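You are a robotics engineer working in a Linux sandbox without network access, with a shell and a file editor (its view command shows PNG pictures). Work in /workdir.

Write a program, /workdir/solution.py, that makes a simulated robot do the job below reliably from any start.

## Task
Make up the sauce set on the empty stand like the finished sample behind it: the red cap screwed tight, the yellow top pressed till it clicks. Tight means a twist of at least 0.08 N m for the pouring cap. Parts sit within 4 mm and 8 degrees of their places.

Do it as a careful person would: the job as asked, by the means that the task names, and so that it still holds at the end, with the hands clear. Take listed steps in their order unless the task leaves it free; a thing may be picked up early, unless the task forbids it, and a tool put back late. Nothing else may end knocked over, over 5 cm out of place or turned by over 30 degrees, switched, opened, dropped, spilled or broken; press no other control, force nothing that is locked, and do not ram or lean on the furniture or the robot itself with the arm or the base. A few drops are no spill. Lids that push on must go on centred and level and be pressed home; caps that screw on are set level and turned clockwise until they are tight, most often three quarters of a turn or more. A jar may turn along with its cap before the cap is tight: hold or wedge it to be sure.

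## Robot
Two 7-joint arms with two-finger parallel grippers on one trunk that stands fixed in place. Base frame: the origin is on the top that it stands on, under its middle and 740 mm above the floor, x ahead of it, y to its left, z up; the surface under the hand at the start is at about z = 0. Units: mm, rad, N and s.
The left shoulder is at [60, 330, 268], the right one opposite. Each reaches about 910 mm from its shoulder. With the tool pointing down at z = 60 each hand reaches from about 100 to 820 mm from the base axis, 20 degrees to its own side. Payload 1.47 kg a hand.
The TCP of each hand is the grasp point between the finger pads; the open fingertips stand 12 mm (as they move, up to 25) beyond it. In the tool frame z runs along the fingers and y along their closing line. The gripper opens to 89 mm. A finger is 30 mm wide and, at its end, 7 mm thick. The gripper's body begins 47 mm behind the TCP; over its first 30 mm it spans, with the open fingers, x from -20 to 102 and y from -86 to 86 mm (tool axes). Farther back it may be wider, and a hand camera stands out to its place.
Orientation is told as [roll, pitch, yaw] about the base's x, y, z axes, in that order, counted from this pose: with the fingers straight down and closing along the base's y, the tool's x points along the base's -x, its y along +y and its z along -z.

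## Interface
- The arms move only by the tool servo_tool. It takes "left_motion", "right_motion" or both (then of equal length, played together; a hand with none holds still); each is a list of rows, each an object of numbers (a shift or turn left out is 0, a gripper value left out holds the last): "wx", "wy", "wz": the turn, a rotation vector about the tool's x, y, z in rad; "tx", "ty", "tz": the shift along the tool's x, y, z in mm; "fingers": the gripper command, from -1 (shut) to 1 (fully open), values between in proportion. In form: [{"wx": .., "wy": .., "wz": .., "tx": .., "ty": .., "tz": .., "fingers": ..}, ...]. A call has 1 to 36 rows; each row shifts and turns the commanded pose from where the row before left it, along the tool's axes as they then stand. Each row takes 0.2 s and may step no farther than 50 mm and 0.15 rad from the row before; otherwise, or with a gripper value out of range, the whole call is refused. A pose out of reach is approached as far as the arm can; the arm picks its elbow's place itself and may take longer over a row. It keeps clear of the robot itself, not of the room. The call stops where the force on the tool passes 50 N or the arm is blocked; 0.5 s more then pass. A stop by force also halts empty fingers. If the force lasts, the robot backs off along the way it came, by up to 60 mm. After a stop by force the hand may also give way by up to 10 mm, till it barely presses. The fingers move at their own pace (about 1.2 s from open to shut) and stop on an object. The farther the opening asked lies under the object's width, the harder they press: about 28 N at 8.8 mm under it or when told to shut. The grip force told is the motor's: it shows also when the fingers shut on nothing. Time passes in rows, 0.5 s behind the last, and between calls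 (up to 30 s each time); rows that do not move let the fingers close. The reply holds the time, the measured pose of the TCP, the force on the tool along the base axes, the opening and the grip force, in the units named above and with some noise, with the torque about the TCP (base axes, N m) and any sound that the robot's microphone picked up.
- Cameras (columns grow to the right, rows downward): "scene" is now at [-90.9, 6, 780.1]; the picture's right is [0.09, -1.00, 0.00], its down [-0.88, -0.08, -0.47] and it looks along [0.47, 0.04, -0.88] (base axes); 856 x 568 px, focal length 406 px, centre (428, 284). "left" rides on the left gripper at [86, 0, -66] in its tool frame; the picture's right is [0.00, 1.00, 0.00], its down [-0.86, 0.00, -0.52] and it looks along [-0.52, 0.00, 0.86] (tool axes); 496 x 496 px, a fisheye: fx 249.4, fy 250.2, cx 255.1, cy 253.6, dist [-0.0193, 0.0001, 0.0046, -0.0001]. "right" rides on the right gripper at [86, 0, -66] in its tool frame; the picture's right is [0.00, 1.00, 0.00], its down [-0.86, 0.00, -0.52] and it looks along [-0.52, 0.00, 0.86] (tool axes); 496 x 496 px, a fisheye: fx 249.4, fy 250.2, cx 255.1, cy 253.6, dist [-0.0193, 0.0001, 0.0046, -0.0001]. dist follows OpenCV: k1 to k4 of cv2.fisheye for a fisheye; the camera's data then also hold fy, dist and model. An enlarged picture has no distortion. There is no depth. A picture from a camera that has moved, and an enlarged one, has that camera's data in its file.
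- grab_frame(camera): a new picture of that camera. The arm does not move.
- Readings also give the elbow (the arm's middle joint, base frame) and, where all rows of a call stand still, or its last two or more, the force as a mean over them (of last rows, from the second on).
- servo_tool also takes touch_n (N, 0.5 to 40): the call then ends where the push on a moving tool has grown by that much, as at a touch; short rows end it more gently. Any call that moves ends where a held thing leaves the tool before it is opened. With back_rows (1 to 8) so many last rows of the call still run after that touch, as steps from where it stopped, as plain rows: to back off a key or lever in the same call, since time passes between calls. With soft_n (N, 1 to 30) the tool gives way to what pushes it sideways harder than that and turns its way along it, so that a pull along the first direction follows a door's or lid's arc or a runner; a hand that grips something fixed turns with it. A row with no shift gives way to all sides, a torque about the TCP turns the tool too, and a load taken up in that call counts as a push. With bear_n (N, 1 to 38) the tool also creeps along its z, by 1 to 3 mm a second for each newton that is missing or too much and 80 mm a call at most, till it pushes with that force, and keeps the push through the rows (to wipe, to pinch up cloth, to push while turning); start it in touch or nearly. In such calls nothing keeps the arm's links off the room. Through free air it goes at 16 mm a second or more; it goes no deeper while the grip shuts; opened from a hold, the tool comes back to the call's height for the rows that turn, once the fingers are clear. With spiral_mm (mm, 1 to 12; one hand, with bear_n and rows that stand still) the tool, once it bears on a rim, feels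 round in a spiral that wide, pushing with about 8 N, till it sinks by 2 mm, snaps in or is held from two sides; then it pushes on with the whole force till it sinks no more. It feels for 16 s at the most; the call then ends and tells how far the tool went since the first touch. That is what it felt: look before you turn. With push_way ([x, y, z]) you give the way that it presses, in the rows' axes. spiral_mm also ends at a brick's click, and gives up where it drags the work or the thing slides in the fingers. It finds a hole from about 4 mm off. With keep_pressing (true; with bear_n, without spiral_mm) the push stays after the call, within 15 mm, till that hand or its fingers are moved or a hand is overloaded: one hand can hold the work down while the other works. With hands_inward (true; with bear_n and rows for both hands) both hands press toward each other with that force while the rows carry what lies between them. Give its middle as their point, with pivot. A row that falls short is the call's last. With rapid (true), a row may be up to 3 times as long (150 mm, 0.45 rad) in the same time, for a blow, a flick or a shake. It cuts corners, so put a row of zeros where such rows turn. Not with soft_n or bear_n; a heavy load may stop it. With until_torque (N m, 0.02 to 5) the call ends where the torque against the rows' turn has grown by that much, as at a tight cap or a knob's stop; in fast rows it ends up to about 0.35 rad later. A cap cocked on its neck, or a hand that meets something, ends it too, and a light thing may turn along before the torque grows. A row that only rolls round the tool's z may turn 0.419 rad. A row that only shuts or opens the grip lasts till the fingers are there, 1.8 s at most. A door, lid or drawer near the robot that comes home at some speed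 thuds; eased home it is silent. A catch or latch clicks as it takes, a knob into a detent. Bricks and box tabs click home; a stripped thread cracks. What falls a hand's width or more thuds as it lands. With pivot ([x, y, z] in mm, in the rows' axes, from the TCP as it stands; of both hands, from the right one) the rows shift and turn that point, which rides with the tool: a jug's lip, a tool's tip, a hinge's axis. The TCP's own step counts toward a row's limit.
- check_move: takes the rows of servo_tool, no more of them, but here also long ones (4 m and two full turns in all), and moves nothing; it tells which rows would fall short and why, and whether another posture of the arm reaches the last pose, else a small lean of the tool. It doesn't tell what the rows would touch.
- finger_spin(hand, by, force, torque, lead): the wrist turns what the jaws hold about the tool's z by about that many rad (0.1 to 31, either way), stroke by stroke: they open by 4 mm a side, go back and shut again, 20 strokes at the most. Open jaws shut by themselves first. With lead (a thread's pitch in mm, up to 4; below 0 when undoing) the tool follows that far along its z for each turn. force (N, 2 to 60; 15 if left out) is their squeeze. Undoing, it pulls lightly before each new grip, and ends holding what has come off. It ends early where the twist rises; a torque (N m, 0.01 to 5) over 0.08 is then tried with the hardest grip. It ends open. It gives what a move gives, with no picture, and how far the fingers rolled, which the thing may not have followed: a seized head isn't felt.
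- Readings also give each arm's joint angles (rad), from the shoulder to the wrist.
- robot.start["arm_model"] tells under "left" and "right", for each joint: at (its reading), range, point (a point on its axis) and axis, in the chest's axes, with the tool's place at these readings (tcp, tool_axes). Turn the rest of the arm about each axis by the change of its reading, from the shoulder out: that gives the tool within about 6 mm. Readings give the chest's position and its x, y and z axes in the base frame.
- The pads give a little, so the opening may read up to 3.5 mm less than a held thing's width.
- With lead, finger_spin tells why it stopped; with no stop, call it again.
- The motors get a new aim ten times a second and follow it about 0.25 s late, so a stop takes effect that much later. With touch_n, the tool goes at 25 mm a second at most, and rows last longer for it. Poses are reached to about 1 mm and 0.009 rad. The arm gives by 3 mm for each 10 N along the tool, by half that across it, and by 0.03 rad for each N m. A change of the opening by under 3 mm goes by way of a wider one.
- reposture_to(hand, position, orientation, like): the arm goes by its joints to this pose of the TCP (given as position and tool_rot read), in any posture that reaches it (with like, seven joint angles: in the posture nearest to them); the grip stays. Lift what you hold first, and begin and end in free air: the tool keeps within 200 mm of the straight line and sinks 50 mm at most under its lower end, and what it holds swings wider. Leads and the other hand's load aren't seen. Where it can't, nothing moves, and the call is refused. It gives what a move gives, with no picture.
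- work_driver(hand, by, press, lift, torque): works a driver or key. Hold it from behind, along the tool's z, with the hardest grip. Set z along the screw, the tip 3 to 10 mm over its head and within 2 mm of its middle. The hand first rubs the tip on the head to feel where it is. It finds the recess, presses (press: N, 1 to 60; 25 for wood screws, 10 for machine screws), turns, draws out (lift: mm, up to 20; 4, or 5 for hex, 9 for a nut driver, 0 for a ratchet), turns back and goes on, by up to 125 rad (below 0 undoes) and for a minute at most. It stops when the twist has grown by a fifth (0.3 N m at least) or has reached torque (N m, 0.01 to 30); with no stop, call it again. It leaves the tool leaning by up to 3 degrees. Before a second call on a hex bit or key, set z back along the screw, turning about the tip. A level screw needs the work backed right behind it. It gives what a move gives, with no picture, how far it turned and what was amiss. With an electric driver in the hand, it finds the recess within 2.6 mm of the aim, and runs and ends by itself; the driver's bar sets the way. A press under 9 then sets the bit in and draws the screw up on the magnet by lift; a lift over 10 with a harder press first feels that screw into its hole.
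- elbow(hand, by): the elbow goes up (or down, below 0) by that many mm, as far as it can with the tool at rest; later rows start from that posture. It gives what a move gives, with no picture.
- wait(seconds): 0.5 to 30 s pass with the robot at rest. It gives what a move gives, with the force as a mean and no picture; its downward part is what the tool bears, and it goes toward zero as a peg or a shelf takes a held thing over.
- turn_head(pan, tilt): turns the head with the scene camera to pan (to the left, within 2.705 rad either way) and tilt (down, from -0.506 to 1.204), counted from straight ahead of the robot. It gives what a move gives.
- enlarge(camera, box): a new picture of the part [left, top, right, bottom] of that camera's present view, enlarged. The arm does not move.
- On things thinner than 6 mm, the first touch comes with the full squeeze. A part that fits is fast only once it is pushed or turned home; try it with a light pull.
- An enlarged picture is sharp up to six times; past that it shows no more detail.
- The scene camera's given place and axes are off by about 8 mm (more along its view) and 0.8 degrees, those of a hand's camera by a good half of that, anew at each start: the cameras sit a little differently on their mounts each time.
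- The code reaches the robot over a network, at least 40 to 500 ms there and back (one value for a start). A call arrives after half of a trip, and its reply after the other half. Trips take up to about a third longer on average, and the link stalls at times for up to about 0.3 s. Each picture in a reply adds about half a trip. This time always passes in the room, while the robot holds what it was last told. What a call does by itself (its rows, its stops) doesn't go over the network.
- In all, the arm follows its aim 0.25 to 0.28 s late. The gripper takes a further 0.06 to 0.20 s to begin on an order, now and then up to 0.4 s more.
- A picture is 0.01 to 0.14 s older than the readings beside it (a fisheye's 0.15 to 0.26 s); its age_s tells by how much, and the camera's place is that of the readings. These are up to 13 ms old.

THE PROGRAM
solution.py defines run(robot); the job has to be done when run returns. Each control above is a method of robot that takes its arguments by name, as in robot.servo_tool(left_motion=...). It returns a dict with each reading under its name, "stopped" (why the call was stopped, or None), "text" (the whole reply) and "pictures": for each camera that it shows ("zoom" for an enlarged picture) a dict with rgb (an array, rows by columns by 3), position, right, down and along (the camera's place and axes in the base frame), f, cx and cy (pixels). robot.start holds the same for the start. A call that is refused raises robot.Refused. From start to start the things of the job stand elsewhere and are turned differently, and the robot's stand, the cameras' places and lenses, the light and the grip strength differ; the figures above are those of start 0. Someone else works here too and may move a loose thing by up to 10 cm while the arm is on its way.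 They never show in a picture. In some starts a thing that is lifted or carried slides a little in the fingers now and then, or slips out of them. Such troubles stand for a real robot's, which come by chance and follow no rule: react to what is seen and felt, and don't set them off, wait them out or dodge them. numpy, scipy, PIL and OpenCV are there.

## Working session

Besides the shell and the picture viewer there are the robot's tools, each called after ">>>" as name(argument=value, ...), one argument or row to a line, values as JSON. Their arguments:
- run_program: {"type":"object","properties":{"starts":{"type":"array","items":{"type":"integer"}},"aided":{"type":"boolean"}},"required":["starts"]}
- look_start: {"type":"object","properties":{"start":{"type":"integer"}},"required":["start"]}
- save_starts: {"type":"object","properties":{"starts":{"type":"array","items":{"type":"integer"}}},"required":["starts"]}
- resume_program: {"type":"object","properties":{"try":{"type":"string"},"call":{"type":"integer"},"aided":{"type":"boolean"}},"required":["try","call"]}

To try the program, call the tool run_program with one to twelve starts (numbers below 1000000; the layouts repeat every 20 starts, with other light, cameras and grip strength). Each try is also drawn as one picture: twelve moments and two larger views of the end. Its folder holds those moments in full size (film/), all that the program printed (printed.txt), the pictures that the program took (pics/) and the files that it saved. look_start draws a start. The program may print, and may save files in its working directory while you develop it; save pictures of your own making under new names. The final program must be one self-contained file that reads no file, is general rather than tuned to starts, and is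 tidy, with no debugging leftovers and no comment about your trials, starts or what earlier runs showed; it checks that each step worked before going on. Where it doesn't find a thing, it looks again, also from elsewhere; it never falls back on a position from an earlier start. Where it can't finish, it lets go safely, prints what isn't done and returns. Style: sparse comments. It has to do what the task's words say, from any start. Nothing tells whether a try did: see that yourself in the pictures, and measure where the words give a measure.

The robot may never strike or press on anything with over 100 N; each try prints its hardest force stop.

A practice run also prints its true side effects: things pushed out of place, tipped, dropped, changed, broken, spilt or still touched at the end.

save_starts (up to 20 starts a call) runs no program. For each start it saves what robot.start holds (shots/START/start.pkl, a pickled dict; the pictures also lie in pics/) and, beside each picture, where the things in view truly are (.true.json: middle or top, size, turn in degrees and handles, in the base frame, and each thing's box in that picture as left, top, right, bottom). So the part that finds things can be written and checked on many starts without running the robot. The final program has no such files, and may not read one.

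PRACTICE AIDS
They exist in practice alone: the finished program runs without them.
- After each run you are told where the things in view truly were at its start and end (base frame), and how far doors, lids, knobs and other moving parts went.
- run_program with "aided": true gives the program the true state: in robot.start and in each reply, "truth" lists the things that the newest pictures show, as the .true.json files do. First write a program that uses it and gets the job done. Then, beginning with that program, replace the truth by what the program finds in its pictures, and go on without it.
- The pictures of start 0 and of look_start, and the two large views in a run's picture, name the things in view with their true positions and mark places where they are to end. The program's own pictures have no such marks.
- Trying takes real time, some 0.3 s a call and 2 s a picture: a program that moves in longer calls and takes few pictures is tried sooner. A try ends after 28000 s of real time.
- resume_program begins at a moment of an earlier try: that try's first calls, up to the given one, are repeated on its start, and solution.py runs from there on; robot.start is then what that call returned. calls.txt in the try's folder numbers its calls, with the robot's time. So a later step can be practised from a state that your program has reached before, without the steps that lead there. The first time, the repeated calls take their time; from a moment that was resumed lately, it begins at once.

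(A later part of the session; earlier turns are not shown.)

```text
 893.7 #553 measure sign 0.58 [ 0.11 -0.02  0.  ] [-0.   -0.01 -0.01]
 897.2 #555 measure sign 0.45 [-0.27  0.22  0.  ] [ 0.    0.   -0.01]
 900.1 #557 gripped sign 0.0 22.2
sign: the table sign is not between the fingers
 907.9 #561 STEP sign 907.9
 907.9 #561 grasp sign 6.8 ('left', 62.220459715257036, 0.2500000000000002)
 914.4 #568 measure sign 0.58 [ 0.17 -0.26  0.  ] [0.   0.   0.01]
 916.3 #570 measure sign 0.58 [0.02 0.02 0.  ] [-0.  0.  0.]
 919.8 #572 measure sign 0.46 [ 0.3 -0.6  0. ] [-0.01 -0.    0.01]
 921.6 #573 gripped sign 0.0 20.7
sign: the table sign is not between the fingers
 929.2 #577 STEP sign 929.2
 929.2 #577 grasp sign 6.8 ('left', 62.96534422833015, 0.2500000000000002)
 935.7 #584 measure sign 0.58 [0.03 0.39 0.  ] [ 0.01 -0.   -0.01]
 937.6 #586 measure sign 0.58 [-0.37  0.43  0.  ] [-0.  0.  0.]
 941.1 #588 measure sign 0.46 [ 0.23 -0.61  0.  ] [-0.01 -0.    0.  ]
 943.8 #590 gripped sign 0.1 22.6
sign: the table sign is not between the fingers
Not done: sign
 951.6 #594 cpu 74.24
 951.6 #594 FINAL tin [0.23 0.87 0.6 ] turn -1.0 tilt 0
 951.6 #594 FINAL bottle [-0.21 -0.04  0.4 ] turn 0.0 tilt 0
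 951.6 #594 FINAL pot [-0.12 -1.22  0.  ] turn 0.0 tilt 0
 951.6 #594 FINAL picks [-1.26  0.7   1.  ] turn 0.0 tilt 0
 951.6 #594 FINAL lid [-0.12 -1.22  0.5 ] turn 0.0 tilt 0
 951.6 #594 FINAL cap [-0.21 -0.04  0.  ] turn 0.0 tilt 0
 951.6 #594 FINAL top [0.23 0.87 0.  ] turn 0.0 tilt 0
 951.6 #594 FINAL sign [-27.95 315.22 -52.  ] turn -31.0 tilt 103

start 5: the program ran to its end; ended at 679 s after 396 calls; force stops 0; side effects: none; picture: runs/020_start5/film.png
truly, at the start (base frame, mm): sauce stand middle [300.0, -70.0, 15.0], turned 171.0 degrees; sauce bottle middle [72.0, -208.0, 44.0], turned 79.0 degrees; spice tin middle [206.0, 297.0, 31.0], turned -126.0 degrees; mustard pot middle [343.0, -283.0, 23.0], turned 106.0 degrees; toothpick pot middle [394.0, 61.0, 33.0], turned -68.0 degrees; table number sign middle [290.0, 209.0, 66.0], turned -77.0 degrees; mustard pot lid middle [296.0, 86.0, 14.0], turned 59.0 degrees; pouring cap middle [90.0, 25.0, 17.0], turned -52.0 degrees; shaker top middle [321.0, -202.0, 7.0], turned -157.0 degrees; sample pouring cap middle [514.0, 62.0, 101.0], turned -90.0 degrees; sample sauce bottle middle [514.0, 62.0, 54.0], turned -90.0 degrees; sample shaker top middle [514.0, -6.0, 69.0], turned 0.0 degrees; sample mustard pot lid middle [514.0, -70.0, 63.0], turned -90.0 degrees; sign holder middle [290.0, 209.0, 12.0], turned -77.0 degrees; sample toothpick pot middle [514.0, -130.0, 43.0], turned -90.0 degrees; sample spice tin middle [514.0, -6.0, 41.0], turned 0.0 degrees
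truly, at the end (base frame, mm): sauce stand middle [300.0, -70.0, 15.0], turned 171.0 degrees; sauce bottle middle [393.0, -69.0, 54.0], turned -51.0 degrees; spice tin middle [327.0, -58.0, 41.0], turned 80.0 degrees; mustard pot middle [263.0, -47.0, 33.0], turned -38.0 degrees; toothpick pot middle [204.0, -37.0, 43.0], turned -108.0 degrees; table number sign middle [293.0, -104.0, 68.0], turned -9.0 degrees; mustard pot lid middle [263.0, -46.0, 63.0], turned 140.0 degrees; pouring cap middle [393.0, -69.0, 101.0], turned -107.0 degrees; shaker top middle [327.0, -58.0, 69.0], turned -77.0 degrees
]
 637.7 #374    HELD sign [ 293. -102.  147.] 6.0 27.1 [-0.3  0.5  0. ]
 642.1 #375    HELD sign [ 294. -103.  137.] 6.0 26.8 [ 0.1 -0.3 -0.6]
 642.1 #375 down sign True 2.98 [ 0.5 -0.3  0.6] [-0.25 -0.97]
 644.1 #376    HELD sign [ 294. -104.  117.] 6.0 27.4 [ 0.5 -0.3  0.6]
 644.1 #377    TRUTH held sign err [ 0.06  0.25 -2.98] tilt 0 vs 0.36 yaw -9.0 vs -9.27
 644.1 #377 hold sign 0.84 [ 0.01  0.05 -0.02] 0.84 [-0.26  0.09 -0.55] [-0.06 -0.28  0.  ]
 644.1 #377 measure stand 0.79 [0.2 0.  0. ] [0. 0. 0.]
 645.9 #378    HELD sign [ 294. -104.  146.] 6.0 27.3 [-0.4 -0.6 -1.2]
 647.0 #379    HELD sign [ 294. -104.  146.] 6.0 27.3 [-0.1  0.   0.5]
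 651.8 #380    HELD sign [ 294. -104.  138.] 6.0 27.3 [-0.8  0.1  1. ]
 651.8 #380 down sign True 2.56 [ 0.1 -0.1  0.3] [-0.05 -0.96]
 653.9 #381    HELD sign [ 294. -104.  117.] 6.0 26.9 [ 0.1 -0.1  0.3]
 653.9 #382    TRUTH held sign err [ 0.23  0.42 -2.56] tilt 1 vs 0.17 yaw -9.0 vs -8.81
 653.9 #382 hold sign 0.89 [-0.01 -0.07 -0.88] 0.9 [-0.47  0.07 -1.54] [ 0.04 -0.05 -0.  ]
 653.9 #382 measure stand 0.8 [ 0.08 -0.06  0.  ] [ 0.  0. -0.]
 655.6 #383    HELD sign [ 294. -103.  147.] 6.0 27.4 [ 0.7 -0.5 -1. ]
 656.7 #384    HELD sign [ 294. -103.  147.] 6.0 27.1 [ 0.1  0.  -0.7]
 657.8 #385    HELD sign [ 294. -104.  138.] 6.0 26.8 [-0.5  1.1 -0.3]
 658.8 #386    HELD sign [ 294. -104.  139.] 6.0 26.9 [-0.6 -0.5  0.4]
 659.9 #387    HELD sign [ 295. -104.  139.] 6.0 27.6 [0.2 0.2 0.2]
 660.9 #388    HELD sign [ 294. -104.  138.] 6.0 27.0 [ 0.1 -0.1  0.4]
 662.0 #389    HELD sign [ 295. -104.  138.] 6.0 27.1 [0.7 0.  0.6]
 667.2 #390    HELD sign [ 294. -104.  138.] 6.0 27.2 [ 0.3 -1.4 -0.3]
 667.2 #390 down sign True 1.68 [-0.7  0.8  0.7] [-1.31 -0.9 ]
 668.5 #391    HELD sign [ 293. -104.  117.] 6.0 27.9 [-0.7  0.8  0.7]
 670.6 #393 measure stand 0.81 [-0.08 -0.04  0.  ] [ 0.  0. -0.]
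 670.6 #393 measure sign 0.89 [-0.35 -0.97  0.  ] [-0.   -0.01  0.  ]
 670.6 #393 inspect sign [-0.35 -0.97  0.  ] 0.27 0.61
The sauce set is made up.
 678.9 #396 cpu 54.71
 678.9 #396 FINAL tin [ 0.79 -0.05  0.6 ] turn -1.0 tilt 0
 678.9 #396 FINAL bottle [-0.37 -0.41  0.4 ] turn 0.0 tilt 0
 678.9 #396 FINAL pot [0.   0.94 0.  ] turn 0.0 tilt 0
 678.9 #396 FINAL picks [0.27 1.55 1.  ] turn 0.0 tilt 0
 678.9 #396 FINAL lid [0.   1.94 0.5 ] turn 0.0 tilt 0
 678.9 #396 FINAL cap [-0.37 -0.41  0.  ] turn 0.0 tilt 0
 678.9 #396 FINAL top [ 0.79 -0.05  0.  ] turn 0.0 tilt 0
 678.9 #396 FINAL sign [-1.68 -0.42  0.  ] turn 0.0 tilt 0

start 6: the program ran to its end; ended at 599 s after 385 calls; force stops 0; side effects: none; picture: runs/020_start6/film.png
truly, at the start (base frame, mm): sauce stand middle [283.0, -21.0, 15.0], turned -93.0 degrees; sauce bottle middle [442.0, -112.0, 44.0], turned 137.0 degrees; spice tin middle [187.0, 342.0, 31.0], turned -136.0 degrees; mustard pot middle [113.0, -212.0, 23.0], turned 65.0 degrees; toothpick pot middle [434.0, 27.0, 33.0], turned 49.0 degrees; table number sign middle [394.0, 194.0, 66.0], turned -114.0 degrees; mustard pot lid middle [136.0, -131.0, 14.0], turned 98.0 degrees; pouring cap middle [307.0, 209.0, 17.0], turned -84.0 degrees; shaker top middle [399.0, -404.0, 7.0], turned -158.0 degrees; sample toothpick pot middle [564.0, -130.0, 43.0], turned -90.0 degrees; sample mustard pot lid middle [564.0, -70.0, 63.0], turned -90.0 degrees; sample card middle [580.0, -280.0, 35.0], turned -90.0 degrees; sample mustard pot middle [564.0, -70.0, 33.0], turned -90.0 degrees; sample pouring cap middle [564.0, 62.0, 101.0], turned -90.0 degrees; sample shaker top middle [564.0, -6.0, 69.0], turned 0.0 degrees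; sign holder middle [394.0, 194.0, 12.0], turned -114.0 degrees
truly, at the end (base frame, mm): sauce stand middle [283.0, -21.0, 15.0], turned -93.0 degrees; sauce bottle middle [270.0, 72.0, 54.0], turned 74.0 degrees; spice tin middle [269.0, 3.0, 41.0], turned 177.0 degrees; mustard pot middle [266.0, -60.0, 33.0], turned -72.0 degrees; toothpick pot middle [262.0, -119.0, 43.0], turned -13.0 degrees; table number sign middle [318.0, -24.0, 68.0], turned -93.0 degrees; mustard pot lid middle [267.0, -61.0, 63.0], turned 96.0 degrees; pouring cap middle [270.0, 72.0, 101.0], turned -116.0 degrees; shaker top middle [269.0, 3.0, 69.0], turned -130.0 degrees
d sign err [ 0.35  0.46 -0.5 ] tilt 1 vs 0.12 yaw -94.0 vs 87.37
 564.3 #364    TRUTH held sign err [ 0.35  0.46 -0.5 ] tilt 1 vs 0.12 yaw -94.0 vs 87.37
 564.3 #364 hold sign 0.86 [ 0.19 -0.01  0.27] 0.87 [ 0.29  0.33 -0.26] [-0.13 -0.09  0.  ]
 570.1 #365    HELD sign [318. -24. 256.] 6.2 26.9 [-0.7 -0.3 -0.2]
 570.1 #366    TRUTH held sign err [ 0.16  1.17 -0.56] tilt 1 vs 0.12 yaw -94.0 vs 87.37
 570.1 #366 hold sign 0.93 [-0.4   0.02  0.08] 0.94 [-0.22  0.17 -0.17] [-0.06 -0.15  0.  ]
 570.1 #366 measure stand 0.79 [-0.64 -0.37  0.  ] [0. 0. 0.]
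 571.6 #367    HELD sign [319. -23. 148.] 6.2 27.0 [-0.4  0.   0.2]
 572.6 #368    HELD sign [318. -23. 148.] 6.2 27.3 [-0.4  0.7 -0.7]
 574.1 #369    HELD sign [318. -24. 140.] 6.2 26.9 [ 0.  -0.6  0.7]
 574.1 #369 down sign True 20.55 [0.2 0.2 1.3] [0.39 0.12]
 575.1 #370    HELD sign [318. -24. 137.] 6.2 27.4 [0.2 0.2 1.3]
 575.1 #371    TRUTH held sign err [ 0.47  0.15 -0.05] tilt 1 vs 0.12 yaw -93.0 vs 87.37
 575.1 #371 hold sign 0.92 [ 0.35 -0.02 -0.11] 0.92 [ 0.5   0.04 -0.28] [-0.06 -0.12  0.  ]
 575.1 #371 measure stand 0.8 [0.1  0.15 0.  ] [ 0.  0. -0.]
 576.7 #372    HELD sign [318. -23. 148.] 6.2 27.2 [ 0.4  0.4 -0.6]
 577.6 #373    HELD sign [318. -23. 148.] 6.2 26.8 [ 0.2 -0.6 -0.2]
 578.6 #374    HELD sign [317. -24. 140.] 6.2 26.6 [-0.5 -0.2 -0.4]
 579.6 #375    HELD sign [317. -23. 140.] 6.2 27.5 [ 0.5 -0.1  0. ]
 580.5 #376    HELD sign [318. -23. 140.] 6.2 27.7 [-0.4  0.1 -0.2]
 581.5 #377    HELD sign [317. -24. 139.] 6.2 26.5 [-1.   0.5  0.3]
 582.5 #378    HELD sign [318. -23. 139.] 6.2 26.7 [-0.3 -0.7 -2. ]
 587.5 #379    HELD sign [318. -23. 140.] 6.2 27.4 [-0.7  0.   0.3]
 587.5 #379 down sign True 0.24 [-0.7  0.9  1.3] [0.01 0.17]
 588.8 #380    HELD sign [318. -23. 117.] 6.2 26.9 [-0.7  0.9  1.3]
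 590.8 #382 measure stand 0.79 [-0.13 -0.18  0.  ] [0. 0. 0.]
 590.8 #382 measure sign 0.93 [ 0.56 -0.57  0.  ] [ 0.   -0.   -0.01]
 590.8 #382 inspect sign [ 0.56 -0.57  0.  ] -0.66 0.26
The sauce set is made up.
 598.6 #385 cpu 54.26
 598.6 #385 FINAL tin [ 0.72 -0.8   0.6 ] turn 0.0 tilt 0
 598.6 #385 FINAL bottle [-1.84  0.29  0.4 ] turn 0.0 tilt 0
 598.6 #385 FINAL pot [1.07 0.11 0.  ] turn 0.0 tilt 0
 598.6 #385 FINAL picks [0.21 1.03 1.  ] turn 0.0 tilt 0
 598.6 #385 FINAL lid [ 2.07 -0.89  0.5 ] turn 0.0 tilt 0
 598.6 #385 FINAL cap [-1.84  0.29  0.  ] turn 0.0 tilt 0
 598.6 #385 FINAL top [ 0.72 -0.8   0.  ] turn 0.0 tilt 0
 598.6 #385 FINAL sign [ 1.05 -1.22  0.  ] turn 0.0 tilt 0

start 7: the program ran to its end; ended at 950 s after 565 calls; force stops 0; side effects: none; picture: runs/020_start7/film.png
truly, at the start (base frame, mm): sauce stand middle [311.0, -2.0, 15.0], turned -90.0 degrees; sauce bottle middle [74.0, -111.0, 44.0], turned 108.0 degrees; spice tin middle [344.0, 287.0, 31.0], turned 108.0 degrees; mustard pot middle [420.0, -73.0, 23.0], turned 55.0 degrees; toothpick pot middle [473.0, 187.0, 33.0], turned -64.0 degrees; table number sign middle [247.0, 233.0, 66.0], turned -86.0 degrees; mustard pot lid middle [366.0, 184.0, 14.0], turned 26.0 degrees; pouring cap middle [203.0, 107.0, 17.0], turned -71.0 degrees; shaker top middle [274.0, -271.0, 7.0], turned 80.0 degrees; sample mustard pot lid middle [564.0, -70.0, 63.0], turned -90.0 degrees; sample toothpick pot middle [564.0, -130.0, 43.0], turned -90.0 degrees; sample shaker top middle [564.0, -6.0, 69.0], turned 0.0 degrees; sample mustard pot middle [564.0, -70.0, 33.0], turned -90.0 degrees; sample table number sign middle [614.0, -30.0, 68.0], turned -90.0 degrees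; sample pouring cap middle [564.0, 62.0, 101.0], turned -90.0 degrees; sample spice tin middle [564.0, -6.0, 41.0], turned 0.0 degrees
truly, at the end (base frame, mm): sauce stand middle [311.0, -3.0, 15.0], turned -90.0 degrees; sauce bottle middle [296.0, 88.0, 54.0], turned -131.0 degrees; spice tin middle [295.0, 22.0, 41.0], turned -179.0 degrees; mustard pot middle [295.0, -43.0, 33.0], turned 106.0 degrees; toothpick pot middle [297.0, -103.0, 43.0], turned 161.0 degrees; table number sign middle [346.0, 48.0, 53.0], turned 56.0 degrees; mustard pot lid middle [295.0, -44.0, 63.0], turned 127.0 degrees; pouring cap middle [296.0, 88.0, 101.0], turned 19.0 degrees; shaker top middle [295.0, 22.0, 70.0], turned 100.0 degrees
96.2 #535 measure lid 0.93 [ 0.09 -0.28  0.  ] [0. 0. 0.]
 901.2 #537 measure lid 0.92 [0.03 0.   0.  ] [0. 0. 0.]
 905.0 #540 measure lid 0.84 [-0.01 -1.44  0.  ] [0. 0. 0.]
 908.0 #542 gripped lid 14.8 25.1
 908.0 #543 measure lid 0.9 [ 1.2  -0.09  0.  ] [0. 0. 0.]
 910.5 #544    HELD lid [367. 182.  40.] 14.8 25.1 [ 0.3 -0.9  0.6]
 912.9 #545    HELD lid [366. 182.  65.] 14.8 25.1 [0.4 0.  0.3]
 920.8 #546    HELD lid [368. 183. 189.] 14.8 25.3 [-0.3  0.1 -0.1]
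 921.8 #547    HELD lid [296. -47. 190.] 14.8 24.8 [ 0.  -0.9 -0.2]
 921.8 #548    TRUTH held lid err [-1.89 -0.84  0.  ] tilt 0 vs 0.37 yaw 128.0 vs 105.37
 921.8 #549    TRUTH held lid err [-1.89 -0.84  0.  ] tilt 0 vs 0.37 yaw 128.0 vs 105.37
 921.8 #549 hold lid 0.76 [ 0.01 -1.32 -1.11] 0.83 [-1.05 -1.43  0.99] [-0.09 -1.02 -0.  ]
 927.1 #550    HELD lid [296. -46. 190.] 14.8 25.8 [ 0.8  0.2 -0.4]
 927.1 #551    TRUTH held lid err [-1.49 -0.2   1.12] tilt 0 vs 0.21 yaw 127.0 vs 104.97
 927.1 #551 hold lid 0.8 [-0.   -0.36  1.7 ] 0.77 [-1.54 -0.21  2.65] [-0.02 -0.69  0.  ]
 927.1 #551 measure stand 0.78 [0.58 0.36 0.  ] [0. 0. 0.]
 927.1 #551 measure pot 0.6 [-0.22 -0.08  0.  ] [ 0.  0. -0.]
 928.8 #552    HELD lid [296. -43. 108.] 14.8 25.0 [ 0.5  0.1 -1.2]
 930.0 #553    HELD lid [295. -43. 108.] 14.8 24.6 [-0.5 -0.1 -0.2]
 931.1 #554    HELD lid [297. -42.  97.] 14.8 24.8 [ 0.5 -0.4 -0.6]
 932.2 #555    HELD lid [296. -44.  98.] 14.8 24.7 [-0.5  0.1 -0.8]
 933.4 #556    HELD lid [297. -43.  98.] 14.8 25.1 [ 0.3  0.3 -0.2]
 934.5 #557    HELD lid [297. -42.  99.] 14.8 25.3 [-0.3 -0.1  0.3]
 935.6 #558    HELD lid [297. -43.  99.] 14.8 24.9 [ 0.1  0.3 -0.3]
 938.0 #559    HELD lid [297. -42.  96.] 14.8 24.7 [-0.5  0.3  0.5]
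 938.0 #559 down lid True 0.48 [ 0.4  0.4 -0.4] [-0.69 -0.89]
 939.3 #560    HELD lid [296. -44.  88.] 14.8 25.1 [ 0.4  0.4 -0.4]
 941.2 #562 measure stand 0.78 [-0.23 -0.2   0.  ] [ 0.  0. -0.]
 941.2 #562 measure lid 0.8 [-0.58 -0.8   0.09] [ 0.  0. -0.]
 941.2 #562 inspect lid [-0.58 -0.8   0.09] 0.0 0.0
The sauce set is made up.
 949.4 #565 cpu 74.81
 949.4 #565 FINAL tin [0.  1.  0.6] turn 1.0 tilt 0
 949.4 #565 FINAL bottle [ 1.  -1.   0.4] turn 0.0 tilt 0
 949.4 #565 FINAL pot [0. 0. 0.] turn 0.0 tilt 0
 949.4 #565 FINAL picks [2. 0. 1.] turn 0.0 tilt 0
 949.4 #565 FINAL lid [ 0.  -1.   0.5] turn 0.0 tilt 0
 949.4 #565 FINAL cap [ 1. -1.  0.] turn 0.0 tilt 0
 949.4 #565 FINAL top [0. 1. 1.] turn 0.0 tilt 0
 949.4 #565 FINAL sign [  1.  51. -15.] turn -34.0 tilt 90

start 8: the program ran to its end; ended at 768 s after 422 calls; force stops 0; side effects: none; picture: runs/020_start8/film.png
truly, at the start (base frame, mm): sauce stand middle [262.0, 43.0, 15.0], turned -86.0 degrees; sauce bottle middle [366.0, -95.0, 44.0], turned -98.0 degrees; spice tin middle [467.0, 249.0, 31.0], turned 18.0 degrees; mustard pot middle [153.0, 146.0, 23.0], turned -97.0 degrees; toothpick pot middle [409.0, 28.0, 33.0], turned 176.0 degrees; table number sign middle [157.0, 405.0, 66.0], turned -53.0 degrees; mustard pot lid middle [287.0, 304.0, 14.0], turned 101.0 degrees; pouring cap middle [205.0, 233.0, 17.0], turned 142.0 degrees; shaker top middle [191.0, -143.0, 7.0], turned -121.0 degrees; sample toothpick pot middle [514.0, -30.0, 43.0], turned -90.0 degrees; sample mustard pot lid middle [514.0, 30.0, 63.0], turned -90.0 degrees; sample mustard pot middle [514.0, 30.0, 33.0], turned -90.0 degrees; sample shaker top middle [514.0, 94.0, 69.0], turned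 0.0 degrees; sample card middle [530.0, -180.0, 35.0], turned -90.0 degrees; sample table number sign middle [564.0, 70.0, 68.0], turned -90.0 degrees; sample pouring cap middle [514.0, 162.0, 101.0], turned -90.0 degrees
truly, at the end (base frame, mm): sauce stand middle [262.0, 42.0, 15.0], turned -86.0 degrees; sauce bottle middle [240.0, 133.0, 54.0], turned 175.0 degrees; spice tin middle [244.0, 64.0, 41.0], turned 5.0 degrees; mustard pot middle [249.0, 0.0, 33.0], turned -158.0 degrees; toothpick pot middle [252.0, -58.0, 43.0], turned 106.0 degrees; table number sign middle [157.0, 405.0, 66.0], turned -53.0 degrees; mustard pot lid middle [249.0, 1.0, 63.0], turned -60.0 degrees; pouring cap middle [240.0, 133.0, 101.0], turned 86.0 degrees; shaker top middle [244.0, 64.0, 69.0], turned -116.0 degrees; sign holder middle [157.0, 405.0, 12.0], turned -53.0 degrees
ign 701.7
 701.7 #373 grasp sign 10.78 ('left', 127.18316467301293, 0.7000000000000002)
 704.8 #374 split jump left [242.2  66.9 250.3] [151.32 412.01 250.  ]
 711.5 #379    REPLY check_move {'left hand would fall short': "row 1 (row 1: the arm would meet the robot's body; short by 13.0 mm and 0.0 rad; another posture of the arm reaches the last pose)"}
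sign: the left arm cannot take the table sign that way
 717.9 #381 STEP sign 717.9
 717.9 #381 grasp sign 11.79 ('left', -52.99335743685944, 0.7000000000000007)
 717.9 #381 split jump left [296.3 627.6 289.6] [162.14 397.33 250.  ]
 722.0 #383 split jump left [244.8 499.4 269.3] [162.14 397.33 250.  ]
sign: reposture_to was refused: it found no way there; nothing moved
 727.9 #386 STEP sign 727.9
 727.9 #386 grasp sign 11.79 ('left', -52.99335743685944, 0.7000000000000007)
 727.9 #386 split jump left [296.1 627.9 289.9] [162.14 397.33 250.  ]
 732.0 #388 split jump left [245.5 499.4 270.1] [162.14 397.33 250.  ]
sign: reposture_to was refused: it found no way there; nothing moved
 737.8 #391 STEP sign 737.8
 737.8 #391 grasp sign 11.79 ('left', -52.99335743685944, 0.7000000000000007)
 737.8 #391 split jump left [296.4 627.7 289.9] [162.14 397.33 250.  ]
 742.0 #393 split jump left [244.9 499.8 269.8] [162.14 397.33 250.  ]
sign: reposture_to was refused: it found no way there; nothing moved
 747.9 #396 STEP sign 747.9
 747.9 #396 grasp sign 11.79 ('left', -52.99335743685944, 0.7000000000000007)
 747.9 #396 split jump left [296.4 627.4 289.9] [162.14 397.33 250.  ]
 752.0 #398 split jump left [245.7 499.3 269.8] [162.14 397.33 250.  ]
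sign: reposture_to was refused: it found no way there; nothing moved
 758.0 #401 STEP sign 758.0
 758.0 #401 grasp sign 11.79 ('left', -52.99335743685944, 0.7000000000000007)
 758.0 #401 split jump left [296.4 627.7 289.8] [162.14 397.33 250.  ]
 762.2 #403 split jump left [244.7 499.5 269.8] [162.14 397.33 250.  ]
sign: reposture_to was refused: it found no way there; nothing moved
Not done: sign
 768.0 #406 cpu 59.1
 768.0 #406 FINAL tin [-0.36 -0.83  0.6 ] turn 1.0 tilt 0
 768.0 #406 FINAL bottle [0.38 0.34 0.4 ] turn 0.0 tilt 0
 768.0 #406 FINAL pot [ 0.17 -0.98  0.  ] turn 0.0 tilt 0
 768.0 #406 FINAL picks [-1.01  0.87  1.  ] turn 0.0 tilt 0
 768.0 #406 FINAL lid [0.17 0.02 0.5 ] turn 0.0 tilt 0
 768.0 #406 FINAL cap [0.38 0.34 0.  ] turn 0.0 tilt 0
 768.0 #406 FINAL top [-0.36 -0.83  0.  ] turn 0.0 tilt 0
 768.0 #406 FINAL sign [-138.92  360.63   -2.  ] turn 33.0 tilt 0

start 9: the program ran to its end; ended at 704 s after 443 calls; force stops 0; side effects: none; picture: runs/020_start9/film.png
truly, at the start (base frame, mm): sauce stand middle [298.0, -18.0, 15.0], turned -85.0 degrees; sauce bottle middle [472.0, -46.0, 44.0], turned 2.0 degrees; spice tin middle [263.0, 338.0, 31.0], turned -165.0 degrees; mustard pot middle [432.0, 59.0, 23.0], turned -8.0 degrees; toothpick pot middle [185.0, -400.0, 33.0], turned -111.0 degrees; table number sign middle [384.0, 262.0, 66.0], turned -92.0 degrees; mustard pot lid middle [430.0, 168.0, 14.0], turned 71.0 degrees; pouring cap middle [232.0, 168.0, 17.0], turned -118.0 degrees; shaker top middle [424.0, -137.0, 7.0], turned -157.0 degrees; sample pouring cap middle [564.0, 62.0, 101.0], turned -90.0 degrees; sample toothpick pot middle [564.0, -130.0, 43.0], turned -90.0 degrees; sample mustard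 pot lid middle [564.0, -70.0, 63.0], turned -90.0 degrees; sign holder middle [384.0, 262.0, 12.0], turned -92.0 degrees; sample shaker top middle [564.0, -6.0, 69.0], turned 0.0 degrees; sample mustard pot middle [564.0, -70.0, 33.0], turned -90.0 degrees; sample sauce bottle middle [564.0, 62.0, 54.0], turned -90.0 degrees
truly, at the end (base frame, mm): sauce stand middle [298.0, -18.0, 15.0], turned -84.0 degrees; sauce bottle middle [273.0, 72.0, 54.0], turned 81.0 degrees; spice tin middle [281.0, 4.0, 41.0], turned -174.0 degrees; mustard pot middle [285.0, -59.0, 33.0], turned 1.0 degrees; toothpick pot middle [293.0, -120.0, 43.0], turned -75.0 degrees; table number sign middle [333.0, -16.0, 68.0], turned 97.0 degrees; mustard pot lid middle [284.0, -59.0, 63.0], turned 167.0 degrees; pouring cap middle [273.0, 72.0, 101.0], turned 82.0 degrees; shaker top middle [281.0, 4.0, 69.0], turned -31.0 degrees
 measure stand 0.65 [ 0.01 -0.28  0.  ] [0. 0. 0.]
 644.2 #407 measure pot 0.76 [0.13 0.27 0.25] [ 0.  0. -0.]
 644.2 #407 inspect pot [0.13 0.27 0.25] 0.0 0.0
 644.2 #407 STEP lid 644.2
 644.2 #407 grasp lid 3.8 ('left', 90.0, 0.0)
 659.4 #417 measure lid 0.93 [ 0.25 -0.37  0.  ] [0. 0. 0.]
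 663.7 #419 measure lid 0.92 [-0.11 -1.13  0.  ] [0. 0. 0.]
 667.0 #422 measure lid 0.82 [0.28 0.27 0.  ] [0. 0. 0.]
 669.9 #424 gripped lid 15.0 27.7
 669.9 #425 measure lid 0.88 [-0.57  0.48  0.  ] [0. 0. 0.]
 672.0 #426    HELD lid [429. 168.  39.] 15.0 27.7 [-1.   0.9  0.1]
 674.3 #427    HELD lid [429. 167.  64.] 15.0 27.9 [ 0.3 -0.8 -0.9]
 682.0 #428    HELD lid [430. 165. 189.] 15.0 27.7 [ 0.3 -1.   0.5]
 683.2 #429    HELD lid [290. -54. 188.] 15.0 27.4 [-0.8 -0.5  0. ]
 683.2 #430    TRUTH held lid err [-0.25  0.74  0.1 ] tilt 0 vs 0.24 yaw 167.0 vs 96.31
 683.2 #431    TRUTH held lid err [-0.25  0.74  0.1 ] tilt 0 vs 0.24 yaw 167.0 vs 96.31
 683.2 #431 hold lid 0.78 [-0.05  0.47  0.16] 0.77 [-1.25  0.41 -0.01] [-0.24  3.82  0.  ]
 687.9 #432    HELD lid [286. -57. 188.] 15.0 28.0 [ 0.2  0.7 -0.2]
 687.9 #433    TRUTH held lid err [-0.1   0.77 -0.25] tilt 0 vs 0.24 yaw 167.0 vs 96.37
 687.9 #433 hold lid 0.82 [-0.01  0.12  0.03] 0.74 [-1.83  0.16  1.49] [ 0.19 -0.47 -0.  ]
 687.9 #433 measure stand 0.79 [0.18 0.33 0.  ] [0. 0. 0.]
 687.9 #433 measure pot 0.64 [-0.44 -0.35  0.  ] [ 0.  0. -0.]
 689.3 #434    HELD lid [285. -60. 108.] 15.0 27.7 [ 0.3 -0.1 -0.6]
 690.3 #435    HELD lid [285. -60. 108.] 15.0 28.2 [-0.3  0.7 -0.2]
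 691.2 #436    HELD lid [285. -59.  98.] 15.0 28.2 [-0.1  0.8 -1. ]
 693.9 #437    HELD lid [286. -58.  98.] 15.0 28.1 [ 0.6  0.3 -0.4]
 693.9 #437 down lid True 0.18 [-0.6  0.1  0.5] [-0.71  0.19]
 695.1 #438    HELD lid [285. -58.  88.] 15.0 27.9 [-0.6  0.1  0.5]
 696.8 #440 measure stand 0.81 [-0.25 -0.03  0.  ] [0. 0. 0.]
 696.8 #440 measure lid 0.83 [-1.14  0.28 -0.53] [0. 0. 0.]
 696.8 #440 inspect lid [-1.14  0.28 -0.53] 0.0 0.0
The sauce set is made up.
 704.2 #443 cpu 68.28
 704.2 #443 FINAL tin [ 1.42 -0.2   0.6 ] turn 0.0 tilt 0
 704.2 #443 FINAL bottle [0.53 0.18 0.4 ] turn 0.0 tilt 0
 704.2 #443 FINAL pot [-1.27  0.45  0.  ] turn 0.0 tilt 0
 704.2 #443 FINAL picks [ 0.46 -0.88  1.  ] turn 0.0 tilt 0
 704.2 #443 FINAL lid [-2.27  0.45  0.5 ] turn 0.0 tilt 0
 704.2 #443 FINAL cap [0.53 0.18 0.  ] turn 0.0 tilt 0
 704.2 #443 FINAL top [ 1.42 -0.2   0.  ] turn 0.0 tilt 0
 704.2 #443 FINAL sign [ 1.19 -1.55  0.  ] turn 1.0 tilt 0

start 10: the program ran to its end; ended at 734 s after 445 calls; force stops 0; side effects: none; picture: runs/020_start10/film.png
truly, at the start (base frame, mm): sauce stand middle [318.0, 39.0, 15.0], turned -101.0 degrees; sauce bottle middle [168.0, 56.0, 44.0], turned 162.0 degrees; spice tin middle [407.0, 222.0, 31.0], turned 74.0 degrees; mustard pot middle [107.0, -211.0, 23.0], turned 79.0 degrees; toothpick pot middle [379.0, -210.0, 33.0], turned -79.0 degrees; table number sign middle [317.0, 308.0, 66.0], turned -124.0 degrees; mustard pot lid middle [175.0, 140.0, 14.0], turned 143.0 degrees; pouring cap middle [204.0, 209.0, 17.0], turned -71.0 degrees; shaker top middle [382.0, -272.0, 7.0], turned -11.0 degrees; sample toothpick pot middle [564.0, -80.0, 43.0], turned -90.0 degrees; sample card middle [580.0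, -230.0, 35.0], turned -90.0 degrees; sample mustard pot lid middle [564.0, -20.0, 63.0], turned -90.0 degrees; sample pouring cap middle [564.0, 112.0, 101.0], turned -90.0 degrees; sample mustard pot middle [564.0, -20.0, 33.0], turned -90.0 degrees; sample shaker top middle [564.0, 44.0, 69.0], turned 0.0 degrees; sample table number sign middle [614.0, 20.0, 68.0], turned -90.0 degrees
truly, at the end (base frame, mm): sauce stand middle [319.0, 39.0, 15.0], turned -101.0 degrees; sauce bottle middle [321.0, 133.0, 54.0], turned -14.0 degrees; spice tin middle [308.0, 66.0, 41.0], turned 168.0 degrees; mustard pot middle [295.0, 3.0, 33.0], turned -82.0 degrees; toothpick pot middle [283.0, -55.0, 43.0], turned 90.0 degrees; table number sign middle [351.0, 32.0, 68.0], turned -101.0 degrees; mustard pot lid middle [295.0, 4.0, 63.0], turned -19.0 degrees; pouring cap middle [321.0, 133.0, 101.0], turned -98.0 degrees; shaker top middle [308.0, 66.0, 69.0], turned 144.0 degrees; sign holder middle [317.0, 308.0, 12.0], turned -124.0 degrees
16 -0.56] [ 0.  -0.9  0.3] 
 676.2 #407    REPLY servo_tool {'heard': 'snap'}
 676.2 #407 press [ 0.64  0.06 -1.76] [-0.3  0.2  0.1] snap
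 679.9 #410 measure stand 0.81 [-0.35  0.37  0.  ] [ 0.  0. -0.]
 679.9 #410 measure top 0.92 [ 0.72 -1.34 -0.73] [0. 0. 0.]
 679.9 #410 top [-0.67 -0.75  1.27]
 679.9 #410 STEP sign 679.9
 679.9 #410 grasp sign 2.67 ('left', -123.55168821987084, 1.4901161193847656e-08)
 688.4 #418 measure sign 0.85 [0.14 0.31 0.  ] [ 0.01 -0.   -0.  ]
 690.1 #420 measure sign 0.84 [0.08 0.03 0.  ] [ 0. -0. -0.]
 695.8 #424 measure sign 0.83 [0.09 0.21 0.  ] [ 0. -0.  0.]
 700.9 #428 gripped sign 5.9 26.8
 700.9 #429 measure sign 0.88 [ 0.   -0.07  0.  ] [ 0. -0. -0.]
 703.4 #430    HELD sign [318. 309. 114.] 5.9 26.8 [ 0.7 -0.1 -1. ]
 705.7 #431    HELD sign [318. 309. 140.] 5.9 27.2 [-0.6  0.1  0.6]
 709.2 #432    HELD sign [317. 308. 255.] 5.9 26.7 [0.3 0.4 0.4]
 709.2 #433    TRUTH held sign err [-0.05 -0.95 -0.21] tilt 1 vs 0.28 yaw -102.0 vs 78.3
 709.2 #434    TRUTH held sign err [-0.05 -0.95 -0.21] tilt 1 vs 0.28 yaw -102.0 vs 78.3
 709.2 #434 hold sign 0.87 [-0.06  0.01 -0.78] 0.84 [-0.06 -0.57 -0.44] [-0.15 -0.08  0.  ]
 715.5 #435    HELD sign [353.  35. 258.] 5.9 27.3 [-0.6 -0.7  0.1]
 715.5 #436    TRUTH held sign err [-0.19 -1.81  0.68] tilt 1 vs 0.08 yaw -101.0 vs 78.64
 715.5 #436 hold sign 0.92 [ 0.3  -0.06  0.22] 0.91 [ 0.27 -0.4   0.41] [-0.11 -0.01  0.  ]
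 715.5 #436 measure stand 0.79 [-0.18 -0.12  0.  ] [0. 0. 0.]
 717.3 #437    HELD sign [352.  34. 150.] 5.9 26.9 [0.4 0.3 0.9]
 718.4 #438    HELD sign [352.  34. 150.] 5.9 27.0 [ 0.6  0.5 -0.1]
 723.5 #439    HELD sign [352.  34. 140.] 5.9 27.1 [ 0.4  0.2 -0.7]
 723.5 #439 down sign True -0.26 [0.1 0.1 0.7] [0.1  0.16]
 724.8 #440    HELD sign [352.  34. 117.] 5.9 27.3 [0.1 0.1 0.7]
 726.9 #442 measure stand 0.8 [-0.06 -0.05  0.  ] [ 0.  0. -0.]
 726.9 #442 measure sign 0.93 [-0.37 -0.09  0.  ] [ 0.01 -0.    0.  ]
 726.9 #442 inspect sign [-0.37 -0.09  0.  ] 0.01 0.35
The sauce set is made up.
 733.5 #445 cpu 57.67
 733.5 #445 FINAL tin [0.13 0.39 0.6 ] turn -1.0 tilt 0
 733.5 #445 FINAL bottle [0.15 0.64 0.4 ] turn 0.0 tilt 0
 733.5 #445 FINAL pot [-0.66  0.21  0.  ] turn 0.0 tilt 0
 733.5 #445 FINAL picks [-1.21  1.11  1.  ] turn 0.0 tilt 0
 733.5 #445 FINAL lid [-0.66  1.21  0.5 ] turn 0.0 tilt 0
 733.5 #445 FINAL cap [0.15 0.64 0.  ] turn 0.0 tilt 0
 733.5 #445 FINAL top [0.13 0.39 0.  ] turn 0.0 tilt 0
 733.5 #445 FINAL sign [-1.38 -0.51  0.  ] turn 0.0 tilt 0

start 11: the program ran to its end; ended at 813 s after 490 calls; force stops 0; side effects: none; picture: runs/020_start11/film.png
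truly, at the start (base frame, mm): sauce stand middle [302.0, -30.0, 15.0], turned -91.0 degrees; sauce bottle middle [106.0, -75.0, 44.0], turned -164.0 degrees; spice tin middle [269.0, 216.0, 31.0], turned 174.0 degrees; mustard pot middle [112.0, -160.0, 23.0], turned -102.0 degrees; toothpick pot middle [387.0, -152.0, 33.0], turned 103.0 degrees; table number sign middle [388.0, 232.0, 66.0], turned -71.0 degrees; mustard pot lid middle [415.0, 86.0, 14.0], turned -32.0 degrees; pouring cap middle [169.0, 71.0, 17.0], turned 20.0 degrees; shaker top middle [208.0, -123.0, 7.0], turned -3.0 degrees; sample pouring cap middle [564.0, 62.0, 101.0], turned -90.0 degrees; sample toothpick pot middle [564.0, -130.0, 43.0], turned -90.0 degrees; sample mustard pot lid middle [564.0, -70.0, 63.0], turned -90.0 degrees; sample sauce bottle middle [564.0, 62.0, 54.0], turned -90.0 degrees; sample shaker top middle [564.0, -6.0, 69.0], turned 0.0 degrees; sign holder middle [388.0, 232.0, 12.0], turned -71.0 degrees; sample mustard pot middle [564.0, -70.0, 33.0], turned -90.0 degrees
truly, at the end (base frame, mm): sauce stand middle [302.0, -29.0, 15.0], turned -91.0 degrees; sauce bottle middle [289.0, 64.0, 54.0], turned -77.0 degrees; spice tin middle [287.0, -4.0, 41.0], turned 0.0 degrees; mustard pot middle [286.0, -68.0, 33.0], turned 91.0 degrees; toothpick pot middle [283.0, -128.0, 43.0], turned -169.0 degrees; table number sign middle [337.0, -31.0, 68.0], turned -92.0 degrees; mustard pot lid middle [286.0, -67.0, 63.0], turned -154.0 degrees; pouring cap middle [289.0, 64.0, 101.0], turned -76.0 degrees; shaker top middle [287.0, -4.0, 69.0], turned -94.0 degrees
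418 measure stand 0.79 [0.25 0.17 0.  ] [0. 0. 0.]
 670.4 #418 measure bottle 0.78 [-0.18  0.2   0.  ] [ 0.  0. -0.]
 672.3 #419    HELD cap [289.  59. 138.] 33.3 28.3 [ 0.6 -0.8 -0.1]
 673.4 #420    HELD cap [289.  59. 138.] 33.3 28.0 [ 0.8 -0.2 -0.4]
 674.5 #421    HELD cap [289.  61. 130.] 33.3 27.6 [-0.4 -0.8 -0.4]
 675.6 #422    HELD cap [289.  60. 130.] 33.3 28.3 [-0.5  0.8 -0.3]
 676.8 #423    HELD cap [289.  60. 129.] 33.3 27.7 [-0.6 -0.1 -0.1]
 677.9 #424    HELD cap [288.  60. 130.] 33.3 27.9 [-0.7 -0.4 -0.2]
 679.1 #425    HELD cap [289.  61. 130.] 33.3 28.1 [-0.4  0.5  0.2]
 681.7 #426    HELD cap [289.  60. 130.] 33.3 28.0 [-0.5  0.3 -0.7]
 681.7 #426 down cap True 0.85 [-0.3 -0.3  0. ] [-0.31 -0.04]
 683.1 #427    HELD cap [289.  60. 121.] 33.3 27.5 [-0.3 -0.3  0. ]
 685.2 #429 measure stand 0.87 [-0.13  0.43  0.  ] [ 0.  0. -0.]
 685.2 #429 measure cap 0.89 [-0.28  0.06  0.63] [0. 0. 0.]
 685.2 #429 inspect cap [-0.28  0.06  6.63] 0.0 0.0
 685.2 #429 STEP screw 685.2
 685.2 #429 hold plan 20.23 left 165.0 1.03 [ 37.5 -67.5]
 694.2 #436 measure stand 0.76 [0.47 0.11 0.  ] [0. 0. 0.]
 694.2 #436 measure bottle 0.74 [-0.43 -0.    0.  ] [ 0.  0. -0.]
 702.4 #440 holding 46.5 [-0.6 -1.1  1.6]
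 709.8 #444 measure cap 0.8 [ 0.65 -0.    0.85] [ 0.  0. -0.]
 720.8 #449 stroke 34.0 21.6 [ 0.08 -0.15  0.02] [ 2.  -1.5 -0.3] -67.59 False
 731.1 #453 stroke 34.2 24.1 [ 0.1  -0.04  0.01] [ 0.  -0.9 -1.3] -67.81 False
 741.7 #457 stroke 34.1 21.8 [ 0.03 -0.11  0.01] [ 1.3  0.8 -0.4] -67.53 False
 754.6 #464 stroke 33.9 22.0 [-0.04 -0.05 -0.02] [-0.1 -2.4 -0.6] -67.53 False
 764.0 #468 stroke 33.7 21.7 [ 0.02 -0.09  0.02] [ 0.1 -2.4 -0.1] -67.81 False
 774.8 #472 stroke 34.3 24.2 [-0.01 -0.04  0.02] [ 1.4 -1.1 -0.4] -67.42 False
 785.6 #476 stroke 33.1 22.0 [ 0.02  0.01 -0.05] [-1.1  0.2 -0.8] -60.19 True
 792.3 #480 stroke 34.2 24.3 [ 0.   -0.01 -0.11] [ 0.1  0.  -0.3] 35.39 True
 795.8 #483 measure cap 0.79 [-0.83 -0.32 -6.43] [0. 0. 0.]
 795.8 #483 cap True 0.42
The sauce set is made up.
 812.9 #490 cpu 61.71
 812.9 #490 FINAL tin [0.58 0.72 0.6 ] turn 1.0 tilt 0
 812.9 #490 FINAL bottle [1.39 0.73 0.4 ] turn 0.0 tilt 0
 812.9 #490 FINAL pot [0.7  0.71 0.  ] turn 0.0 tilt 0
 812.9 #490 FINAL picks [-1.26  0.71  1.  ] turn 0.0 tilt 0
 812.9 #490 FINAL lid [0.7  1.71 0.5 ] turn 0.0 tilt 0
 812.9 #490 FINAL cap [1.39 0.73 0.  ] turn 0.0 tilt 0
 812.9 #490 FINAL top [0.58 0.72 0.  ] turn 0.0 tilt 0
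 812.9 #490 FINAL sign [ 1.01 -1.41  0.  ] turn -1.0 tilt 0

start 12: the program ran to its end; ended at 1011 s after 609 calls; force stops 0; side effects: none; picture: runs/020_start12/film.png
truly, at the start (base frame, mm): sauce stand middle [354.0, -31.0, 15.0], turned -83.0 degrees; sauce bottle middle [175.0, -237.0, 44.0], turned -13.0 degrees; spice tin middle [129.0, -20.0, 31.0], turned -102.0 degrees; mustard pot middle [361.0, -234.0, 23.0], turned 129.0 degrees; toothpick pot middle [430.0, 170.0, 33.0], turned 63.0 degrees; table number sign middle [300.0, 280.0, 66.0], turned -121.0 degrees; mustard pot lid middle [176.0, 248.0, 14.0], turned -175.0 degrees; pouring cap middle [186.0, 111.0, 17.0], turned -92.0 degrees; shaker top middle [248.0, -323.0, 7.0], turned -138.0 degrees; sample pouring cap middle [564.0, 62.0, 101.0], turned -90.0 degrees; sample sauce bottle middle [564.0, 62.0, 54.0], turned -90.0 degrees; sign holder middle [300.0, 280.0, 12.0], turned -121.0 degrees; sample shaker top middle [564.0, -6.0, 69.0], turned 0.0 degrees; sample mustard pot lid middle [564.0, -70.0, 63.0], turned -90.0 degrees; sample spice tin middle [564.0, -6.0, 41.0], turned 0.0 degrees; sample toothpick pot middle [564.0, -130.0, 43.0], turned -90.0 degrees
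truly, at the end (base frame, mm): sauce stand middle [354.0, -31.0, 15.0], turned -83.0 degrees; sauce bottle middle [328.0, 59.0, 54.0], turned -52.0 degrees; spice tin middle [336.0, -10.0, 41.0], turned -172.0 degrees; mustard pot middle [343.0, -74.0, 33.0], turned 136.0 degrees; toothpick pot middle [350.0, -133.0, 43.0], turned -116.0 degrees; table number sign middle [350.0, 249.0, 17.0], turned -121.0 degrees; mustard pot lid middle [344.0, -74.0, 63.0], turned 178.0 degrees; pouring cap middle [328.0, 59.0, 101.0], turned -115.0 degrees; shaker top middle [336.0, -10.0, 69.0], turned -36.0 degrees; sign holder middle [299.0, 281.0, 12.0], turned -121.0 degrees
2.2 #531 measure stand 0.81 [0.09 0.41 0.  ] [0. 0. 0.]
 892.2 #531 measure top 0.93 [0.27 0.51 0.02] [ 0.  0. -0.]
 892.2 #531 inspect top [0.27 0.51 2.02] 0.0 0.0
 892.2 #531 STEP click 892.2
 900.8 #537 measure stand 0.74 [ 0.08 -0.08  0.  ] [0. 0. 0.]
 900.8 #537 measure top 0.94 [-0.   -0.13  1.03] [ 0.  0. -0.]
 908.3 #541 press [-0.31  0.92 -0.56] [-0.3 -0.7  0.8] 
 911.2 #542    REPLY servo_tool {'heard': 'snap'}
 911.2 #542 press [ 0.19  1.72 -1.66] [-0.2  0.8  0.6] snap
 915.5 #545 measure stand 0.75 [-0.   -0.03  0.  ] [0. 0. 0.]
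 915.5 #545 measure top 0.94 [ 0.1   0.07 -0.19] [0. 0. 0.]
 915.5 #545 top [0.38 0.57 1.81]
 915.5 #545 STEP sign 915.5
 915.5 #545 grasp sign 3.83 ('left', -122.1224731632549, 0.0)
 930.4 #555 measure sign 0.45 [-0.68  0.08  0.  ] [-0.01  0.01 -0.01]
 932.1 #557 measure sign 0.47 [2.2  3.71 0.  ] [-0.  0. -0.]
 936.8 #560 measure sign 0.36 [-2.63 -3.65  0.  ] [-0.01  0.02 -0.  ]
sign: the table sign is not where it was
 944.5 #563 STEP sign 944.5
 944.5 #563 grasp sign 3.79 ('left', -122.83054910438759, 0.0)
 952.2 #570 measure sign 0.48 [0.1  0.03 0.  ] [-0.02  0.   -0.  ]
 953.9 #572 measure sign 0.45 [-2.38 -3.91  0.  ] [-0.    0.01 -0.  ]
 958.6 #575 measure sign 0.37 [-0.51  0.27  0.  ] [-0.01  0.01  0.01]
sign: the table sign is not where it was
 966.3 #578 STEP sign 966.3
 966.3 #578 grasp sign 3.81 ('left', -122.99841455046528, 0.0)
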